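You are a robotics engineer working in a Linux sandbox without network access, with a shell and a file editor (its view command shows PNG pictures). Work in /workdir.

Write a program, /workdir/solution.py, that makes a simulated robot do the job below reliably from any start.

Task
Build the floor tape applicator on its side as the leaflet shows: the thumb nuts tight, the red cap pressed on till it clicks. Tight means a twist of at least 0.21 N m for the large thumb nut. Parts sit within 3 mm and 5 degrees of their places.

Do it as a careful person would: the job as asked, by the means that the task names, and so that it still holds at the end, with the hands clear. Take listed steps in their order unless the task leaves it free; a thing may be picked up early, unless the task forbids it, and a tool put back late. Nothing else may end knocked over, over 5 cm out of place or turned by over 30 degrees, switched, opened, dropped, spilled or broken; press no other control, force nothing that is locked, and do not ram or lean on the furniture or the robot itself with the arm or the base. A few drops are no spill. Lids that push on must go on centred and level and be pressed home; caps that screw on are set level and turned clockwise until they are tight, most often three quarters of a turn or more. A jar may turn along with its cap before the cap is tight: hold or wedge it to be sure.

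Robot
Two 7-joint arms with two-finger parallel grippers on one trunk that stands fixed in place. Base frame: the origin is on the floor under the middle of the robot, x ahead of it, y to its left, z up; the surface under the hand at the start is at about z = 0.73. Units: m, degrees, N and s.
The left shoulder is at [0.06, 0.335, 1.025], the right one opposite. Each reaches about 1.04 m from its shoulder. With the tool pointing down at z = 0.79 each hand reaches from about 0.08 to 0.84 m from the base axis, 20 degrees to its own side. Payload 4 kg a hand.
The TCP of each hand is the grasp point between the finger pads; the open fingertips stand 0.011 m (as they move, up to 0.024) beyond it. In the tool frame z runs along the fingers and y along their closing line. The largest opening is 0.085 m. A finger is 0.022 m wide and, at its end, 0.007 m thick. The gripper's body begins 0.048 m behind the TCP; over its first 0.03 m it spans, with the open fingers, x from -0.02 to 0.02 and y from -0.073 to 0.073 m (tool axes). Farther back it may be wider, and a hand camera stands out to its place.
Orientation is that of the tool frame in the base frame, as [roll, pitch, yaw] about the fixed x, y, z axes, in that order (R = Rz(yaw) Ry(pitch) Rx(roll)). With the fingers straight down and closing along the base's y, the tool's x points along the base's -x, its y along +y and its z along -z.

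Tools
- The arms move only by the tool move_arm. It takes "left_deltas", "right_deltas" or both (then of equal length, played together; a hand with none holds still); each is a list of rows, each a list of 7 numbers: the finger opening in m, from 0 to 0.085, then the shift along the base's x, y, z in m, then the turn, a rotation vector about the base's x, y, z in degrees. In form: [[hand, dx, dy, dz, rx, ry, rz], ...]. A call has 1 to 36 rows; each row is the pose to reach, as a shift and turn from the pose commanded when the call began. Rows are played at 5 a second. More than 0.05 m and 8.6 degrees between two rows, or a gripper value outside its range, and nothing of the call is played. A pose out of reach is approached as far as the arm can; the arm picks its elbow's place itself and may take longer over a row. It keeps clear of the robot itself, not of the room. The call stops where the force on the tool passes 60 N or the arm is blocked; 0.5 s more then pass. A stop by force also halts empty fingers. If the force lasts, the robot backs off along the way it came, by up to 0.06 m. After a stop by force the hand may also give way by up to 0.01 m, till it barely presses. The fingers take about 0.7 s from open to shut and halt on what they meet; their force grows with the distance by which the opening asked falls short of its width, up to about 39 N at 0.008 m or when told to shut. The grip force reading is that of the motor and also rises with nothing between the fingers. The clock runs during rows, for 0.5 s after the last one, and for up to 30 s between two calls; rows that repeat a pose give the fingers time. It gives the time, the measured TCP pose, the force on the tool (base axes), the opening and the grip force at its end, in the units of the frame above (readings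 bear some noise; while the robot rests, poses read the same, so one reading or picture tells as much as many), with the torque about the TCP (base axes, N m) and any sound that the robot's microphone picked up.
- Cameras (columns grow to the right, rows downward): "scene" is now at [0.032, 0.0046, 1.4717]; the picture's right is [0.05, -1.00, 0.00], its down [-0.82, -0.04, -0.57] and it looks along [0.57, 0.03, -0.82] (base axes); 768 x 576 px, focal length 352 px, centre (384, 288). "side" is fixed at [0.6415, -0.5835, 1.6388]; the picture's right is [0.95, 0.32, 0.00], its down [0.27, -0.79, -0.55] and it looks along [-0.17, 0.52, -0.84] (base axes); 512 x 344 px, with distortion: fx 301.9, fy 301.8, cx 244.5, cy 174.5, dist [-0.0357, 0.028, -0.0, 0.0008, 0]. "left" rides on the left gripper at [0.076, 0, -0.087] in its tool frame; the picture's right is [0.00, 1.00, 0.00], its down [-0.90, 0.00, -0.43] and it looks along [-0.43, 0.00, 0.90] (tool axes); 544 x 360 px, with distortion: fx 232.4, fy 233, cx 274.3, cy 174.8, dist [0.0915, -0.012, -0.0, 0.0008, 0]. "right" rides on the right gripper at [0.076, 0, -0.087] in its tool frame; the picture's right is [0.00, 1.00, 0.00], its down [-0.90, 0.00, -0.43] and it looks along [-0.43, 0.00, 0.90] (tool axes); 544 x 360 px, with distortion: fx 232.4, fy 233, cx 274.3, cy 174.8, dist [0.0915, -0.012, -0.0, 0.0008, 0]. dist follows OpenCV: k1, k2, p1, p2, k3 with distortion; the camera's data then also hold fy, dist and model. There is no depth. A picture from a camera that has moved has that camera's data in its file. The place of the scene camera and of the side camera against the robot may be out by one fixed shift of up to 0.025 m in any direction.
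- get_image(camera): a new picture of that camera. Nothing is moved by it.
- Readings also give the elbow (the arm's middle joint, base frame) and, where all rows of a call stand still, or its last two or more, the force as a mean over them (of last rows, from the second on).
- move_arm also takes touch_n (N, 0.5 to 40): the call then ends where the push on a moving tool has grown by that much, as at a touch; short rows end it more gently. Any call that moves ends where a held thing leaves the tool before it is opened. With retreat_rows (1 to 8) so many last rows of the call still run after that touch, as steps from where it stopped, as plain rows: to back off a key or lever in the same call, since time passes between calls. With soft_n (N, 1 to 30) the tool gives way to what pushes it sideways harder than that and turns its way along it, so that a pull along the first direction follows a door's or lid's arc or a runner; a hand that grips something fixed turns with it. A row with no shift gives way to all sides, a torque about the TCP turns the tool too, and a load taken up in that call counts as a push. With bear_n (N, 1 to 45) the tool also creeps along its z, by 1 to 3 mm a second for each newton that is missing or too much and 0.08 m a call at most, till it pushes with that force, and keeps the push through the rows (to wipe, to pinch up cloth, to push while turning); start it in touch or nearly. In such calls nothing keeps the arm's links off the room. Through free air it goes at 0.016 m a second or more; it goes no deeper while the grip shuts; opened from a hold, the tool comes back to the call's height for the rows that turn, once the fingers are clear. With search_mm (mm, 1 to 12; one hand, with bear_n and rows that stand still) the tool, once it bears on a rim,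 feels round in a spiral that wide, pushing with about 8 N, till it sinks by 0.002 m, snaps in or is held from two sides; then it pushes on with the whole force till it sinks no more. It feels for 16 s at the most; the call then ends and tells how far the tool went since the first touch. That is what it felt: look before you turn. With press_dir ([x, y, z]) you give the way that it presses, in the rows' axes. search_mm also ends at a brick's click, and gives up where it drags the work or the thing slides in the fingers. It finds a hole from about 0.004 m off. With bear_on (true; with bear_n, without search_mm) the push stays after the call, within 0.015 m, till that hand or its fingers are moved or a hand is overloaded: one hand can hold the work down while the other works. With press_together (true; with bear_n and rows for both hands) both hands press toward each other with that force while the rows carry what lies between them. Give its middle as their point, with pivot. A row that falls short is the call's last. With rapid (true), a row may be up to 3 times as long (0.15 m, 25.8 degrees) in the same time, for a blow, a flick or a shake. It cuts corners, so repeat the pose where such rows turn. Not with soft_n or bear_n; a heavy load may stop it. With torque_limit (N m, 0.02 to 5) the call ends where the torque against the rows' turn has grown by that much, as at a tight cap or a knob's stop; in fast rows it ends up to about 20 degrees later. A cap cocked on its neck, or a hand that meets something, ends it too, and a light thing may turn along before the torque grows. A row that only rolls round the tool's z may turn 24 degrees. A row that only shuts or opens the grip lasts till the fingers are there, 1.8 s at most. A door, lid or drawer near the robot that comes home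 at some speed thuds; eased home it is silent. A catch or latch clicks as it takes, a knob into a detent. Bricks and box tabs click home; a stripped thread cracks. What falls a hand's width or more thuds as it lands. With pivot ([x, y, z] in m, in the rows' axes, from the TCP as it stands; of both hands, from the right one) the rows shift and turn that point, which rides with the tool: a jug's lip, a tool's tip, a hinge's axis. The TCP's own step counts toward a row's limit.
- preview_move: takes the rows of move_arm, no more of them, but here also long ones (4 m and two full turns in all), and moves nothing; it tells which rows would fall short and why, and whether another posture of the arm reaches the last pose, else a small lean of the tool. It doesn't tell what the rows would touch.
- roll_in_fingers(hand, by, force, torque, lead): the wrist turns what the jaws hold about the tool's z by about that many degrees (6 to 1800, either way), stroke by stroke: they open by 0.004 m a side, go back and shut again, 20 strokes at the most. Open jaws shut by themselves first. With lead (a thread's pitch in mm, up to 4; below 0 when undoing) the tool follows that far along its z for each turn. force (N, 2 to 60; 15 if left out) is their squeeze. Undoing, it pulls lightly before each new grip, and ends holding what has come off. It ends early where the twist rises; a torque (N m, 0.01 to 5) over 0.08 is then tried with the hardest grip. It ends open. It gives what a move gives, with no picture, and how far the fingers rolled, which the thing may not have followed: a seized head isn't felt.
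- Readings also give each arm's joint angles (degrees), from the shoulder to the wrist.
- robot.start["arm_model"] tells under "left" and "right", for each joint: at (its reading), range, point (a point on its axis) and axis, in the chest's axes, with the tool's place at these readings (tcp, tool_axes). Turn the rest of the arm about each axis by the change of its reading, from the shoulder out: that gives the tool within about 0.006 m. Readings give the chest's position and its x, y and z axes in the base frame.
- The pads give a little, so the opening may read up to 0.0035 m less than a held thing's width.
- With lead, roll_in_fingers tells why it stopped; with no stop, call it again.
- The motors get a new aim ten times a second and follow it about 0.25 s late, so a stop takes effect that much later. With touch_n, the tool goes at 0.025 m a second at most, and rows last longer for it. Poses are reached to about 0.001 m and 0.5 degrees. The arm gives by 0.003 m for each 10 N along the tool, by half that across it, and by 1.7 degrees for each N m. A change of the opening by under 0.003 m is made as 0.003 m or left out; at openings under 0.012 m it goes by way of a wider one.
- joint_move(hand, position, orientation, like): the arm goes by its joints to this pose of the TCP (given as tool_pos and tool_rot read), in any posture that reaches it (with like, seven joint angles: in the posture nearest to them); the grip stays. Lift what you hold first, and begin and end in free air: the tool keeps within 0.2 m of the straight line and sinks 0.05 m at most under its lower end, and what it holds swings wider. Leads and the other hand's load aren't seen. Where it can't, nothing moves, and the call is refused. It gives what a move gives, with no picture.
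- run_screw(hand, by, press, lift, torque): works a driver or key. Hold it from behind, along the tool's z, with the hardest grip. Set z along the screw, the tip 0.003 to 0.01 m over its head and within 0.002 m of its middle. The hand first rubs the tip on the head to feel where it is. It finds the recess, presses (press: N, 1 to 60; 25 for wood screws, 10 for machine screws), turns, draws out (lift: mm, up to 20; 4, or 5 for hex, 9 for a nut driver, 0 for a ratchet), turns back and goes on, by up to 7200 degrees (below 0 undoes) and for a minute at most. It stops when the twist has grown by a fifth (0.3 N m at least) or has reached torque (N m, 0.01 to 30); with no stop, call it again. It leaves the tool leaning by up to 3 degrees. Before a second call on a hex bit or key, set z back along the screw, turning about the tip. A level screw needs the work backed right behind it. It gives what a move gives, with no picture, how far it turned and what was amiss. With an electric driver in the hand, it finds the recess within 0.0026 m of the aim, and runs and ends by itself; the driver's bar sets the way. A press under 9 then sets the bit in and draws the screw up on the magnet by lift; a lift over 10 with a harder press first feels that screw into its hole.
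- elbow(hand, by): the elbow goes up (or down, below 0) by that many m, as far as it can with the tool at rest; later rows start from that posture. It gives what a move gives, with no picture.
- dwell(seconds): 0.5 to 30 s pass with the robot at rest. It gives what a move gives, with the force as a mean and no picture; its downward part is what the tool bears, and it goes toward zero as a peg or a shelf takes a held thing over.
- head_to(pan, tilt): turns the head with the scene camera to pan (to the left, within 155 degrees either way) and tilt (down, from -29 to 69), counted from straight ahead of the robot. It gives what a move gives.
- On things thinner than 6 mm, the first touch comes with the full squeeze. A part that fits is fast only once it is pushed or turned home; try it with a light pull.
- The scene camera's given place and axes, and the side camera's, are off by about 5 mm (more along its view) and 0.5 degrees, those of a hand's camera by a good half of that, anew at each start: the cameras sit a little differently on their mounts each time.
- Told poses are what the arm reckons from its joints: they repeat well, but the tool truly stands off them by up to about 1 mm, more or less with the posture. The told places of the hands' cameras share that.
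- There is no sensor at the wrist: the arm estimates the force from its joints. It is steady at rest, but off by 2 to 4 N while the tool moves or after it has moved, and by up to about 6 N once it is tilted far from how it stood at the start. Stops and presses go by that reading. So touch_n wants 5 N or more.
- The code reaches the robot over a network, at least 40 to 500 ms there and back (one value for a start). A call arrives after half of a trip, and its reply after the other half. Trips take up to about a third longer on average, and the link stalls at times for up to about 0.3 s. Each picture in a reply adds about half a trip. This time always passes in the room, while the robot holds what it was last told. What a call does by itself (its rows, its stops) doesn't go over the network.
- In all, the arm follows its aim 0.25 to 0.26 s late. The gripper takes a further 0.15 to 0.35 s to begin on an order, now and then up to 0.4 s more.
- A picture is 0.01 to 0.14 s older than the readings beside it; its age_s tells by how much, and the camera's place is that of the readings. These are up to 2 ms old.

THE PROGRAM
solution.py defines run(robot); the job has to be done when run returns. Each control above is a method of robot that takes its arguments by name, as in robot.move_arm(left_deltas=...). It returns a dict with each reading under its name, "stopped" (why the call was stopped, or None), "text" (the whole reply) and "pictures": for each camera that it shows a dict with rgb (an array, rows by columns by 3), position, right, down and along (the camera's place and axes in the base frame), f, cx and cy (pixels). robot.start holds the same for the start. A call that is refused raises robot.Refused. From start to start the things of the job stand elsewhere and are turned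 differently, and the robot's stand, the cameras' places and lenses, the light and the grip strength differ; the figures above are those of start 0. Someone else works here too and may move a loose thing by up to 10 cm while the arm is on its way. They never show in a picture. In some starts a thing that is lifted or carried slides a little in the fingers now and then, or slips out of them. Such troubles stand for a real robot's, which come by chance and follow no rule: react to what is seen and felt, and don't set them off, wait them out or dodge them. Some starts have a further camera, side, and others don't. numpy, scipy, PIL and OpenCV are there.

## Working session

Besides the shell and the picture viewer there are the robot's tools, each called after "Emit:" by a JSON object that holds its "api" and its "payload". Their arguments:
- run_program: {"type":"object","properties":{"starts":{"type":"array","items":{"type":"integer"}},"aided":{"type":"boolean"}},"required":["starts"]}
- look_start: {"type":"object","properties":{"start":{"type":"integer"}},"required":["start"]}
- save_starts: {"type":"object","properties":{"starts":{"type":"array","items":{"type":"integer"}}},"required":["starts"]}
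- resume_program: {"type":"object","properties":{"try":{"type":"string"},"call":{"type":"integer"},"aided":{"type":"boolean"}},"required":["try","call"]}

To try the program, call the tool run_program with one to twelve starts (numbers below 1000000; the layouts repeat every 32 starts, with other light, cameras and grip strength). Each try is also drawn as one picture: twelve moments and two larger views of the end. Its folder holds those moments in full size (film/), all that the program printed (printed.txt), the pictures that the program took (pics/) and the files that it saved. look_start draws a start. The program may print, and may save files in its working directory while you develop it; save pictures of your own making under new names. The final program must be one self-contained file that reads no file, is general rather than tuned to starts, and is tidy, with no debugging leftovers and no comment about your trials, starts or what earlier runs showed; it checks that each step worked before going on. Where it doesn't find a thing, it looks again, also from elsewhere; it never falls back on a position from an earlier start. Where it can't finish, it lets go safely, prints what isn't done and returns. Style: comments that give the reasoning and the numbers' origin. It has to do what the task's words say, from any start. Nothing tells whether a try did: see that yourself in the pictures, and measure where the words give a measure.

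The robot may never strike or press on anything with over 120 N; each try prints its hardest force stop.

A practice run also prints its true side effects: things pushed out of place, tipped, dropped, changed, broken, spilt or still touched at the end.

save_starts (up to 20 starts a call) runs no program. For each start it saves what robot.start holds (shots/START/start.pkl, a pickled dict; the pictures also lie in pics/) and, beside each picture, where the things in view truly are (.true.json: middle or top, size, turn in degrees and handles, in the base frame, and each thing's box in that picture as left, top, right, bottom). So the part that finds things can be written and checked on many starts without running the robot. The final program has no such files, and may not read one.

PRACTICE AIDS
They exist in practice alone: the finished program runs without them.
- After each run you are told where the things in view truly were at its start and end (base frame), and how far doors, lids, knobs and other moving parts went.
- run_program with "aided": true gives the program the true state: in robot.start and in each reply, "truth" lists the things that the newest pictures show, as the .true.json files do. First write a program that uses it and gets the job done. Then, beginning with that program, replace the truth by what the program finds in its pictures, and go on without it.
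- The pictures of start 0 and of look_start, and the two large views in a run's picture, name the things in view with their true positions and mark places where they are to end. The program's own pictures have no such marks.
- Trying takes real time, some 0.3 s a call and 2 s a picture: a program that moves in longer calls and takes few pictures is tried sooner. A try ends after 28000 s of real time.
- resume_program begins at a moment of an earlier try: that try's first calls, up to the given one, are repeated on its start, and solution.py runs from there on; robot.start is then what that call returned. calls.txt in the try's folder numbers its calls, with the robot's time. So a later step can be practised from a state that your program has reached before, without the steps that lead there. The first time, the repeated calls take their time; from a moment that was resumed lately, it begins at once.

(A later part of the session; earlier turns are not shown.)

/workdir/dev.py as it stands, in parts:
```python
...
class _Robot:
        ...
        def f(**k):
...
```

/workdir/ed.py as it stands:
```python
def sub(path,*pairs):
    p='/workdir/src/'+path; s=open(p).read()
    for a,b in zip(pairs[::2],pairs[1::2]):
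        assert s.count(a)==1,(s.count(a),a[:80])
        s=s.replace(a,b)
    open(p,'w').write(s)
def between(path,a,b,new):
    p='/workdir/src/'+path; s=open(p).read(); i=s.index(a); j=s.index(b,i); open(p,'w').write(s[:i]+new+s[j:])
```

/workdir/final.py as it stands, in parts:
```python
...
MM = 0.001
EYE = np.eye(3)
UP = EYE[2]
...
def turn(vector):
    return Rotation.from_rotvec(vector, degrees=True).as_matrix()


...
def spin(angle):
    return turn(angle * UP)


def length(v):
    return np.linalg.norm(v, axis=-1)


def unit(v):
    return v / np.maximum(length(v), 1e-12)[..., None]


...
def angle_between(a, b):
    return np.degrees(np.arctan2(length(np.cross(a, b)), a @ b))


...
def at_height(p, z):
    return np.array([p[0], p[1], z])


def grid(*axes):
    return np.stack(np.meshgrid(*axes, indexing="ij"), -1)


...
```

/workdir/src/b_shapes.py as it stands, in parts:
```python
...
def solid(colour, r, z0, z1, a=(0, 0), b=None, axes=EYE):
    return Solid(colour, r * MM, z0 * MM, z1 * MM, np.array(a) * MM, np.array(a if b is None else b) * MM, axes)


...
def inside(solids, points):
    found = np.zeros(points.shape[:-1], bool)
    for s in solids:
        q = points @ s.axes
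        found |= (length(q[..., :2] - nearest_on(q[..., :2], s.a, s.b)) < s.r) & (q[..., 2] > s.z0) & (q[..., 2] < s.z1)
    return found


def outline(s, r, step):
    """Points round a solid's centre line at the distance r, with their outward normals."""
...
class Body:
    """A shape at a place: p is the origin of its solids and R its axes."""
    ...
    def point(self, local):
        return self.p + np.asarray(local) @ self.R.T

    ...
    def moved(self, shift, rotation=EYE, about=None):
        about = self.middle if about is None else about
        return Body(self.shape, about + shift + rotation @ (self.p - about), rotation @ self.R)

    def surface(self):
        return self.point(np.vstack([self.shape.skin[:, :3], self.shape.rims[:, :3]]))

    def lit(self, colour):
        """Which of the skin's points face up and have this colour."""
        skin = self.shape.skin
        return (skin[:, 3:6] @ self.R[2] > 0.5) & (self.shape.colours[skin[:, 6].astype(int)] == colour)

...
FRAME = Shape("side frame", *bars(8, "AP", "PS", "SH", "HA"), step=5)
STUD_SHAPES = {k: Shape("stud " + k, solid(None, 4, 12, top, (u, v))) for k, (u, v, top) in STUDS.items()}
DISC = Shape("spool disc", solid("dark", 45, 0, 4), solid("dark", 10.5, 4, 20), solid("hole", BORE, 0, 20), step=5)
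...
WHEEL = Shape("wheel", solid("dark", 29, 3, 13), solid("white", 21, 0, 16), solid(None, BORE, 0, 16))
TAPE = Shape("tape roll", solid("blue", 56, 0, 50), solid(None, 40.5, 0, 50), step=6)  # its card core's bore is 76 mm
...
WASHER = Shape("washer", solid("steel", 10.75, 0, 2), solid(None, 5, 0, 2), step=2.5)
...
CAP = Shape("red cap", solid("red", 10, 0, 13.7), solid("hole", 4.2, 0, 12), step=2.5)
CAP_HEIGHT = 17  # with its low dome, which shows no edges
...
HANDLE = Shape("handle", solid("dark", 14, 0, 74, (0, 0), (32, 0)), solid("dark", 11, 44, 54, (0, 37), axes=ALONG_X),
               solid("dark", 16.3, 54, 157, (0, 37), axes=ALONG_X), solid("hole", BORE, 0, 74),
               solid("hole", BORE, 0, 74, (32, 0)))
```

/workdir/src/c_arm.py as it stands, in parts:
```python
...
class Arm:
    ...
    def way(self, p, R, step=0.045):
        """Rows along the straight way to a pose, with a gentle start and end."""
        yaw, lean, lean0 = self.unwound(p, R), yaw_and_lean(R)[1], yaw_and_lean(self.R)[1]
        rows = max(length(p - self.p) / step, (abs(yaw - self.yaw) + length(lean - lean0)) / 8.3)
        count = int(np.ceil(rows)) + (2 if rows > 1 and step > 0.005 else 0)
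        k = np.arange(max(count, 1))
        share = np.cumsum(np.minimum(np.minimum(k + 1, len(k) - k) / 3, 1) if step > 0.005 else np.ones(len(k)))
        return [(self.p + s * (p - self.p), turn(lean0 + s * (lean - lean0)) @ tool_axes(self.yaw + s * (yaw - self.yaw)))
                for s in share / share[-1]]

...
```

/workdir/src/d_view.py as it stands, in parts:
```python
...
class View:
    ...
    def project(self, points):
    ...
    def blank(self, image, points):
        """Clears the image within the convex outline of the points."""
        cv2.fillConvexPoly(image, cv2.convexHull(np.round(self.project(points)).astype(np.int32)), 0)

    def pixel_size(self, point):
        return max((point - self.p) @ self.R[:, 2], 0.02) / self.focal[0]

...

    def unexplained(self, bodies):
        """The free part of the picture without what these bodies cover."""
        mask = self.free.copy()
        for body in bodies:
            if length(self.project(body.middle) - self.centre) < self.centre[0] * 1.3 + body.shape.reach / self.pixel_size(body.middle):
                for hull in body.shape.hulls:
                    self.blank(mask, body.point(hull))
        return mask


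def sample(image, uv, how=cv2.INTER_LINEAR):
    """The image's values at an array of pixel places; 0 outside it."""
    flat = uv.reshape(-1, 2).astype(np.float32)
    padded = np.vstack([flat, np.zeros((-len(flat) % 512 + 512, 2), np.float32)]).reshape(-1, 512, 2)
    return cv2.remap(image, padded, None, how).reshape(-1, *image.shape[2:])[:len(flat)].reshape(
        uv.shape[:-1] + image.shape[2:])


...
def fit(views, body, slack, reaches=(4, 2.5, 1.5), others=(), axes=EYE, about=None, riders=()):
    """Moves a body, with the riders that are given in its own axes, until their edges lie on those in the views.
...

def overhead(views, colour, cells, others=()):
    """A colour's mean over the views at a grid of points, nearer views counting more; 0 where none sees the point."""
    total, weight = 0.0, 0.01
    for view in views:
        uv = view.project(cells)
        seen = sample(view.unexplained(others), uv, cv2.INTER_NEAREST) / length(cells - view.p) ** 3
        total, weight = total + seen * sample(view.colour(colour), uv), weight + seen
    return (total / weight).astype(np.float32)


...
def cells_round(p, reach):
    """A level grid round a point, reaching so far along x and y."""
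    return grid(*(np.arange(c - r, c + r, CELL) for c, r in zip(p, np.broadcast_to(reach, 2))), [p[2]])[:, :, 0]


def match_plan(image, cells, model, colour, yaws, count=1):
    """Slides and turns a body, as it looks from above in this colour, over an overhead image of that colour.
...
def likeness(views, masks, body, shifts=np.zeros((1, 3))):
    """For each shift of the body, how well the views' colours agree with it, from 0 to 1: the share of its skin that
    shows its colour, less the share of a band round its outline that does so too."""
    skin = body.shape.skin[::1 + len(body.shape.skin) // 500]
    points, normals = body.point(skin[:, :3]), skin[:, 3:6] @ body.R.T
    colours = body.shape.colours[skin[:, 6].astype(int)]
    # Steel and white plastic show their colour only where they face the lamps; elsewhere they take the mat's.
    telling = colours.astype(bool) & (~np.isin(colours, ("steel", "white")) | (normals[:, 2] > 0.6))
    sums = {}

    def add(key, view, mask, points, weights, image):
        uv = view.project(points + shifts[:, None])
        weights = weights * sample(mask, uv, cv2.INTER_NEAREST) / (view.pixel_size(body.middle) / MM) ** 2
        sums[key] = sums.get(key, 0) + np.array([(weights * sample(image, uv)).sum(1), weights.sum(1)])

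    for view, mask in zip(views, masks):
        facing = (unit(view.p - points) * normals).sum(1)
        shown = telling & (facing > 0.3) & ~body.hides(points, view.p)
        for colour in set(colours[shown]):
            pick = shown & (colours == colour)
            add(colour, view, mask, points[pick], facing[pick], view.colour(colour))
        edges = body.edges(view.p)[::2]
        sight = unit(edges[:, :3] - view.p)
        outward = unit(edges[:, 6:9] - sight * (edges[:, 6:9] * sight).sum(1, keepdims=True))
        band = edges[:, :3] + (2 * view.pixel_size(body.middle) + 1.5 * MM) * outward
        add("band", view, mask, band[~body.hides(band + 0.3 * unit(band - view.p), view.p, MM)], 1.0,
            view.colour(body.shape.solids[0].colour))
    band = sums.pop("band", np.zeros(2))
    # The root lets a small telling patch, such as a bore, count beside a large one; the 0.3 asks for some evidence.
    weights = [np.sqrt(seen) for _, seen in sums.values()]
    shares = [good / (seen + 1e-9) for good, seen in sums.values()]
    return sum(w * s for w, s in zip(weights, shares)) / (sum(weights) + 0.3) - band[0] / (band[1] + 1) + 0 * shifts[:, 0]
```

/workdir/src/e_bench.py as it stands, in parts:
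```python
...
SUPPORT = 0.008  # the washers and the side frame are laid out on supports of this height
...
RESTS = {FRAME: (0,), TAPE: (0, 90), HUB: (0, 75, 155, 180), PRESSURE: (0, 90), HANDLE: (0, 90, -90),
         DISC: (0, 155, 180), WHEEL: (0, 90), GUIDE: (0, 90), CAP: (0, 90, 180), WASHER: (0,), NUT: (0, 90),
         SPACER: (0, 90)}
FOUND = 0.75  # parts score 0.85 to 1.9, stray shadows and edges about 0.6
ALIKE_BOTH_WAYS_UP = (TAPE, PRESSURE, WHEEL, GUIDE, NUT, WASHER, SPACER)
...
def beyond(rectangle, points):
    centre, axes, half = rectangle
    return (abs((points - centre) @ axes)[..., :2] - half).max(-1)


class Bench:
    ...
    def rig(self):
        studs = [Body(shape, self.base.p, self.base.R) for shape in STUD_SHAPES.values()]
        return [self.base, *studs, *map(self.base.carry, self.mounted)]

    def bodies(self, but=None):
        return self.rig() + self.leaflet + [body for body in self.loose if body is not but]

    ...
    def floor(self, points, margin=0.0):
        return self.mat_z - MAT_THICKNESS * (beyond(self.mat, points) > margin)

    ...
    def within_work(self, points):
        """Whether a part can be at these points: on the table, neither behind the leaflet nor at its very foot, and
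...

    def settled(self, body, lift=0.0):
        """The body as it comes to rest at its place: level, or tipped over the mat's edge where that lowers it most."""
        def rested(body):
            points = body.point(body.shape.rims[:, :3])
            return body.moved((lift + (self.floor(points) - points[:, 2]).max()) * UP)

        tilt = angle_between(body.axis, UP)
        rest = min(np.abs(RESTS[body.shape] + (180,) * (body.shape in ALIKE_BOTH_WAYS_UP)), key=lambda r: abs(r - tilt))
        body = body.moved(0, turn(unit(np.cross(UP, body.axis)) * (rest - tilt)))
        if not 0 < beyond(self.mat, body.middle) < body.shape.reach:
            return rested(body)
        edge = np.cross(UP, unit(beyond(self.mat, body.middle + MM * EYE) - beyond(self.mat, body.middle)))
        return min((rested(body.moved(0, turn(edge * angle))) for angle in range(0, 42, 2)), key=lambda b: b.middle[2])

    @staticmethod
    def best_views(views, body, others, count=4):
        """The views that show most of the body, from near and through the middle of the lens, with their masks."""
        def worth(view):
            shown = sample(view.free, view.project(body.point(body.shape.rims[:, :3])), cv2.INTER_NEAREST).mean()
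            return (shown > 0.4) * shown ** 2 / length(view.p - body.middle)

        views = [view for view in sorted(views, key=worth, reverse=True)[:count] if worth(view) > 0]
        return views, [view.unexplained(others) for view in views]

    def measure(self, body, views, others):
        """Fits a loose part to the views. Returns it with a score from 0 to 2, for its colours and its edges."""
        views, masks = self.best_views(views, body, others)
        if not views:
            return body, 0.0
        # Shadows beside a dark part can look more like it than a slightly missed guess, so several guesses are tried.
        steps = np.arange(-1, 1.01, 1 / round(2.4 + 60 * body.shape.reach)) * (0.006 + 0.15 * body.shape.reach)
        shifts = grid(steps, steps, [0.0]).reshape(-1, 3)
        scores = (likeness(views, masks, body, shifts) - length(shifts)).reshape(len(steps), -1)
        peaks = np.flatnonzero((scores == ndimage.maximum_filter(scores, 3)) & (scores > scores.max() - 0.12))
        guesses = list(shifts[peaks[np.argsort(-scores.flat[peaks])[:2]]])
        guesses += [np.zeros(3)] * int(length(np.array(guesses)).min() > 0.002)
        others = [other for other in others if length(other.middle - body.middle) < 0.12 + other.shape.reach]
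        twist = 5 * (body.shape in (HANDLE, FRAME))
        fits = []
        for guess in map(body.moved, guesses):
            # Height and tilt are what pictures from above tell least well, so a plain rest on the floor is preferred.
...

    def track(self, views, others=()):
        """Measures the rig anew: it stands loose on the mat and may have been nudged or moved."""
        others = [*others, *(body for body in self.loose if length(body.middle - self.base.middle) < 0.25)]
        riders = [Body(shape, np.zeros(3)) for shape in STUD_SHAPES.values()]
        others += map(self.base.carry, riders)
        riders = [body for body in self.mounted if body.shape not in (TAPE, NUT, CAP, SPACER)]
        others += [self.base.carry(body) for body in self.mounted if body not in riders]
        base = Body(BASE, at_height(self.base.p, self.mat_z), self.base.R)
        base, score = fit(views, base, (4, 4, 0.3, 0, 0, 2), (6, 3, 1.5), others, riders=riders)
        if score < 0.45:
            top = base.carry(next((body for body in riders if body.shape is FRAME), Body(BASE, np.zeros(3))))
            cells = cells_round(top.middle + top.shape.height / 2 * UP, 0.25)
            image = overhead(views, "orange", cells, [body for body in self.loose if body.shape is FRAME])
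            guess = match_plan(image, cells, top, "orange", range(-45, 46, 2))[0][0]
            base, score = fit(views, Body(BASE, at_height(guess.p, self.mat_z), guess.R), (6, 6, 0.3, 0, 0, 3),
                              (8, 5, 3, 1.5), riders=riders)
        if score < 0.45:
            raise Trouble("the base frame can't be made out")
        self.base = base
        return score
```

View /workdir/v/a.png

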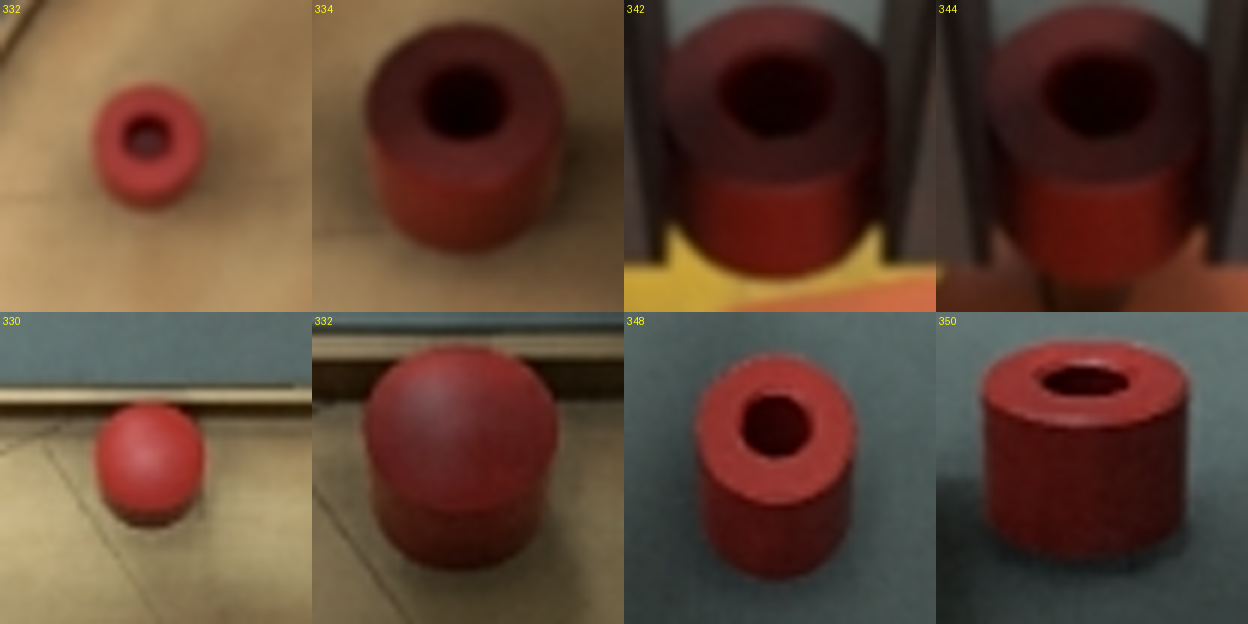

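```bash
cd /workdir && cp -r src src_025 && cat ed.py
cat > x.py <<'E'
from ed import *
sub('src/b_shapes.py','solid(None, 4, 12, top, (u, v))','solid("steel", 4, 12, top, (u, v))')
sub('src/c_arm.py','length(lean - lean0)) / 8.3)','length(lean - lean0)) / 7.6)')
between('src/d_view.py','    def unexplained(self, bodies):','def sample(image','''    def unexplained(self, bodies, sought=None):
        """The free part of the picture without what these bodies cover.

        A part that is sought may lie on them. Then only what stands above its middle, or looks like it, is left out.
        """
        mask = self.free.copy()
        alike = set(sought.shape.colours) if sought else set()
        alike |= {"steel", "white"} if alike & {"steel", "white"} else set()
        for body in bodies:
            size = body.shape.reach / self.pixel_size(body.middle)
            if length(self.project(body.middle) - self.centre) > self.centre[0] * 1.3 + size:
                continue
            for colour, hull in zip(body.shape.colours, body.shape.hulls):
                level = sought.middle[2] if sought and colour not in alike - {None} else 0.0
                points = body.point(hull)
                if points[:, 2].max() > level:
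                    self.blank(mask, np.maximum(points, [-np.inf, -np.inf, level]))
        return mask


''')
sub('src/d_view.py','def overhead(views, colour, cells, others=()):','def overhead(views, colour, cells, others=(), sought=None):',
    'sample(view.unexplained(others), uv, cv2.INTER_NEAREST)','sample(view.unexplained(others, sought), uv, cv2.INTER_NEAREST)',
    '''    sums = {}

    def add(key''','''    sums = {"band": np.zeros((2, len(shifts)))}

    def add(key''',
    'band = sums.pop("band", np.zeros(2))','band = sums.pop("band")',
    ' - band[0] / (band[1] + 1) + 0 * shifts[:, 0]\n',''' - band[0] / (band[1] + 1)


def right_way_up(cap, views):
    """The cap, turned over if its hole shows at the other end. The hole is at most half as bright as the ring round
    it, while the dome is brightest in its middle."""
    circle, wrong = outline(CAP.solids[0], 0.01, 0.004)[1], 0.0
    for view in views:
        facing = cap.axis @ unit(view.p - cap.middle)
        end = (facing > 0) * CAP.height * UP
        inner, outer = (view.project(cap.point(end + r * circle)) for r in (0.0025, 0.007))
        if abs(facing) > 0.25 and sample(view.free, outer, cv2.INTER_NEAREST).all():
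            darker = (sample(view.tint, outer) - sample(view.tint, inner))[:, 0].mean()
            wrong += facing * np.clip(darker - 0.2, -0.2, 0.2) / view.pixel_size(cap.middle) ** 2
    return cap.moved(0, turn(180 * cap.R[:, 0])) if wrong > 0 else cap
''')
between('src/e_bench.py','    def settled(self','    def track(self','''    def settled(self, body, lift=0.0):
        """The body as it comes to rest at its place: level, or tipped over the mat's edge where that lowers it most."""
        def rested(body):
            points = body.point(body.shape.rims[:, :3])
            return body.moved((lift + (self.floor(points) - points[:, 2]).max()) * UP)

        tilt = angle_between(body.axis, UP)
        rests = np.abs(RESTS[body.shape] + (180,) * (body.shape in ALIKE_BOTH_WAYS_UP))
        rest = rests[abs(rests - tilt).argmin()]
        body = body.moved(0, turn(unit(np.cross(UP, body.axis)) * (rest - tilt)))
        if body.shape is CAP and rest == 180:
            lift += CAP_HEIGHT * MM - CAP.height
        if not 0 < beyond(self.mat, body.middle) < body.shape.reach:
            return rested(body)
        edge = np.cross(UP, unit(beyond(self.mat, body.middle + MM * EYE) - beyond(self.mat, body.middle)))
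        return min((rested(body.moved(0, turn(edge * angle))) for angle in range(0, 42, 2)), key=lambda b: b.middle[2])

    def sunk(self, body, shift=0):
        """The share of a body's skin that lies within the rig or under the floor, and so can't be there."""
        skin = body.shape.skin
        points = body.point(skin[:, :3] - MM * skin[:, 3:6]) + shift
        within = points[:, 2] < self.floor(points)
        for other in self.rig():
            if length(other.middle - body.middle - shift) < other.shape.reach + body.shape.reach:
                local = other.local(points)
                within |= inside(other.shape.solids, local) & ~inside(TAPE.solids[1:] * (other.shape is TAPE), local)
        return within.mean()

    @staticmethod
    def best_views(views, body, others, count=4):
        """The views that show most of the body, from near and through the middle of the lens, with their masks."""
        def worth(view):
            shown = sample(view.free, view.project(body.point(body.shape.rims[:, :3])), cv2.INTER_NEAREST).mean()
            return (shown > 0.4) * shown ** 2 / length(view.p - body.middle)

        views = [view for view in sorted(views, key=worth, reverse=True)[:count] if worth(view) > 0]
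        return views, [view.unexplained(others, body) for view in views]

    def measure(self, body, views, others):
        """Fits a loose part to the views. Returns it with a score from 0 to 2, for its colours and its edges."""
        views, masks = self.best_views(views, body, others)
        if not views:
            return body, 0.0
        # Shadows beside a dark part can look more like it than a slightly missed guess, so several guesses are tried.
        steps = np.arange(-1, 1.01, 1 / round(2.4 + 60 * body.shape.reach)) * (0.006 + 0.15 * body.shape.reach)
        shifts = grid(steps, steps, [0.0]).reshape(-1, 3)
        scores = (likeness(views, masks, body, shifts) - length(shifts)).reshape(len(steps), -1)
        peaks = np.flatnonzero((scores == ndimage.maximum_filter(scores, 3)) & (scores > scores.max() - 0.12))
        guesses = list(shifts[peaks[np.argsort(-scores.flat[peaks])[:2]]])
        guesses += [np.zeros(3)] * int(length(np.array(guesses)).min() > 0.002)
        others = [other for other in others if length(other.middle - body.middle) < 0.12 + other.shape.reach]
        twist = 5 * (body.shape in (HANDLE, FRAME))
        fits = []
        for guess in map(body.moved, guesses):
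            if body.shape is CAP:
                guess = right_way_up(fit(views, guess, (5, 5, 0, 0, 0, 0), others=others)[0], views)
            # Height and tilt are what pictures from above tell least well, so a plain rest on the floor is preferred.
            free, edges = fit(views, guess, (5, 5, 4, 8, 8, twist), others=others, axes=guess.R)
            fits.append((free, edges - 0.15))
            for lift in (0, SUPPORT)[:1 + (body.shape in (WASHER, FRAME))]:
                rest = self.settled(free if twist else guess, lift)
                if abs(rest.middle[2] - guess.middle[2]) < 0.011 and self.sunk(rest) < 0.04:
                    yaw = 8 * (twist or abs(rest.axis[2]) < 0.95)
                    fits.append(fit(views, rest, (5, 5, 0, 0, 0, yaw), others=others))
        return max(((body, edges + likeness(views, masks, body)[0]) for body, edges in fits), key=lambda f: f[1])

    def guesses(self, shape, views, cells, others, lift):
        """The part in each of its rests, so far above the floor, where the colours within the cells suggest it."""
        for tilt in RESTS[shape]:
            colour = "white" if shape is WHEEL and tilt == 0 else shape.solids[0].colour
            model = Body(shape, np.zeros(3), turn([tilt, 0, 0]))
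            model = model.moved((self.mat_z + lift - model.surface()[:, 2].min()) * UP)
            height = model.point(shape.skin[:, :3])[model.lit(colour), 2].mean() - self.mat_z
            top = cells + UP * (self.floor(cells) + height - cells[..., 2])[..., None]
            yaws = range(0, 360, 3 if shape is FRAME else 15 if shape is HANDLE or tilt % 180 else 360)
            places = match_plan(overhead(views, colour, top, others, model), cells, model, colour, yaws, 12)
            for guess in [body for body, score in places if score > max(0.12, 0.5 * places[0][1])
                          and self.within_work(at_height(body.middle, self.mat_z))][:4]:
                for flip in (0, 180)[:1 + (shape not in (*ALIKE_BOTH_WAYS_UP, CAP) and len(yaws) == 24)]:
                    yield guess.moved(0, spin(flip))

    def tumbled(self, body, views, others):
        """Shifts and turns a guess, in ever smaller steps, to where its colours agree best with the views."""
        ways = [*EYE, *-EYE] if body.shape in (HANDLE, FRAME) else None
        for angle in np.array([24, 24, 24, 16, 16, 8, 8, 4]) / (1 + 2 * (body.shape is FRAME)):
            shown, masks = self.best_views(views, body, others)
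            shifts = grid(*[[0, -1, 1]] * 3).reshape(-1, 3) * (MM + body.shape.reach * angle / 120)
            trials = [body] + [body.moved(0, turn(angle * way)) for way in ways or (*body.R.T[:2], *-body.R.T[:2])]
            scores = np.array([likeness(shown, masks, trial, shifts) for trial in trials]).ravel()
            trials = [trial.moved(shift) for trial in trials for shift in shifts]
            body = trials[max([0, *np.argsort(-scores)[:10]], key=lambda i: scores[i] - self.sunk(trials[i]))]
        return body

    def find(self, shape, views, cells, others, fallen=False):
        """The best match for a part within the cells, other than the known bodies, and its score.

        One that has fallen may also lie at any tilt, on the rig or against it.
        """
        def rough(body):
            return likeness(*self.best_views(views, body, others), body)[0] - self.sunk(body)

        lift = SUPPORT * (shape in (WASHER, FRAME))
        guesses = [self.settled(guess, lift) for guess in self.guesses(shape, views, cells, others, lift)]
        if fallen:
            round_rig = cells_round(self.base.middle, 0.16 + shape.reach)
            aloft = [guess for lift in LEDGES for guess in self.guesses(shape, views, round_rig, others, lift)]
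            guesses += [self.tumbled(guess, views, others) for guess in sorted(guesses + aloft, key=rough)[-6:]]
        fits = [self.measure(guess, views, others) for guess in guesses]
        # Most parts stand upright, and a lying shape is the more easily matched by shadows and by the table's edges.
        return max([(None, 0.0)] + [(body, score - 0.1 * (abs(body.axis[2]) < 0.7) - 2 * self.sunk(body))
                                    for body, score in fits], key=lambda f: f[1])

    def refresh(self, views, near, reach):
        """Measures the loose parts within reach of a point anew. One that isn't where it was is looked for within the
        10 cm that it may have been moved, and forgotten if it isn't there either."""
        gone = []
        for body in [body for body in self.loose if length(body.middle - near) < reach + body.shape.reach]:
            others = self.bodies(but=body)
            shown, masks = self.best_views(views, body, others)
            uv = [view.project(body.point(body.shape.skin[:, :3])) for view in shown]
            if any(sample(mask, where, cv2.INTER_NEAREST).mean() > 0.5 for mask, where in zip(masks, uv)):
                self.loose.remove(body)
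                again, score = self.measure(body, views, others)
                (self.loose if score > FOUND else gone).append(again if score > FOUND else body)
        for body in sorted(gone, key=lambda body: list(RESTS).index(body.shape)):
            self.add_found(body.shape, views, cells_round(body.middle, 0.12 + body.shape.reach))

    def add_found(self, shape, views, cells, fallen=False):
        body, score = self.find(shape, views, cells, self.bodies() + self.doubted, fallen)
        if score > FOUND:
            self.loose.append(body)
        return score > FOUND

''')
sub('src/e_bench.py','FOUND = 0.75 ','LEDGES = (0.012, 0.03, 0.05, 0.07, 0.094)  # heights at which a fallen part may lie on the rig\nFOUND = 0.75 ',
    'CAP: (0, 90, 180)','CAP: (0, 90, 180)')
E
python3 x.py; cat t17.py
```

```text
def sub(path,*pairs):
    p='/workdir/src/'+path; s=open(p).read()
    for a,b in zip(pairs[::2],pairs[1::2]):
        assert s.count(a)==1,(s.count(a),a[:80])
        s=s.replace(a,b)
    open(p,'w').write(s)
def between(path,a,b,new):
    p='/workdir/src/'+path; s=open(p).read(); i=s.index(a); j=s.index(b,i); open(p,'w').write(s[:i]+new+s[j:])
from lib import *
import sys
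ORDER=[FRAME,TAPE,HUB,PRESSURE,HANDLE,DISC,WHEEL,WHEEL,GUIDE,CAP,WASHER,WASHER,WASHER,NUT,NUT,NUT,SPACER]
for s in map(int,sys.argv[1:]):
    V=survey_views(s); B=tbodies(s); t0=time.time()
    base=calibrate(V['left'][0].camera,V['left'][:5],B[-1])[0]
    be=Bench(base)
    for h in V: be.learn_mat_colour(V[h][:5])
    views=sum(V.values(),[]); be.map_table(views)
    c,ax,half=be.mat; print();print(s,end='');(s,'mat',(c-at_height(base.p,0))*1e3,round(heading(ax[:,0]),1),half*2e3,'leaflet',[((l.p-base.p)*1e3,round(heading(l.R[:,0]),1),l.shape.solids[0].b[1]*2e3) for l in be.leaflet],'table',be.table[2]*2e3,round(time.time()-t0,1))
    for sh in ORDER if len(V)>1 else [FRAME,PRESSURE,HANDLE,DISC,WHEEL,WHEEL,WASHER,WASHER,WASHER,NUT,SPACER]:
        t0=time.time(); b,sc=be.find(sh,views,be.whole_table(),be.bodies())
        tb=sorted([t for t in B if t.shape is sh],key=lambda t:length(t.middle-b.middle)) if b else []
        if b and sc>0.8: be.loose.append(b)
        if tb and length(b.middle-tb[0].middle)<0.004 and abs(np.sin(np.radians(angle_between(b.axis,tb[0].axis))))<0.1: print(f' {sh.name[-5:]} {sc:.2f}/{time.time()-t0:.0f}s',end=''); continue
        print(f'\n  {sh.name:16s}{sc:.2f}',b and (b.middle*1e3).round(0),b and f'tilt {angle_between(b.axis,UP):.0f}',tb and (((b.middle-tb[0].middle)*1e3).round(1),round(angle_between(tb[0].axis,UP))),f'{time.time()-t0:.1f}s')Traceback (most recent call last):
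  File "/workdir/x.py", line 2, in <module>
    sub('src/b_shapes.py','solid(None, 4, 12, top, (u, v))','solid("steel", 4, 12, top, (u, v))')
    ~~~^^^^^^^^^^^^^^^^^^^^^^^^^^^^^^^^^^^^^^^^^^^^^^^^^^^^^^^^^^^^^^^^^^^^^^^^^^^^^^^^^^^^^^^^^^
  File "/workdir/ed.py", line 2, in sub
    p='/workdir/src/'+path; s=open(p).read()
                              ~~~~^^^
FileNotFoundError: [Errno 2] No such file or directory: '/workdir/src/src/b_shapes.py'
```

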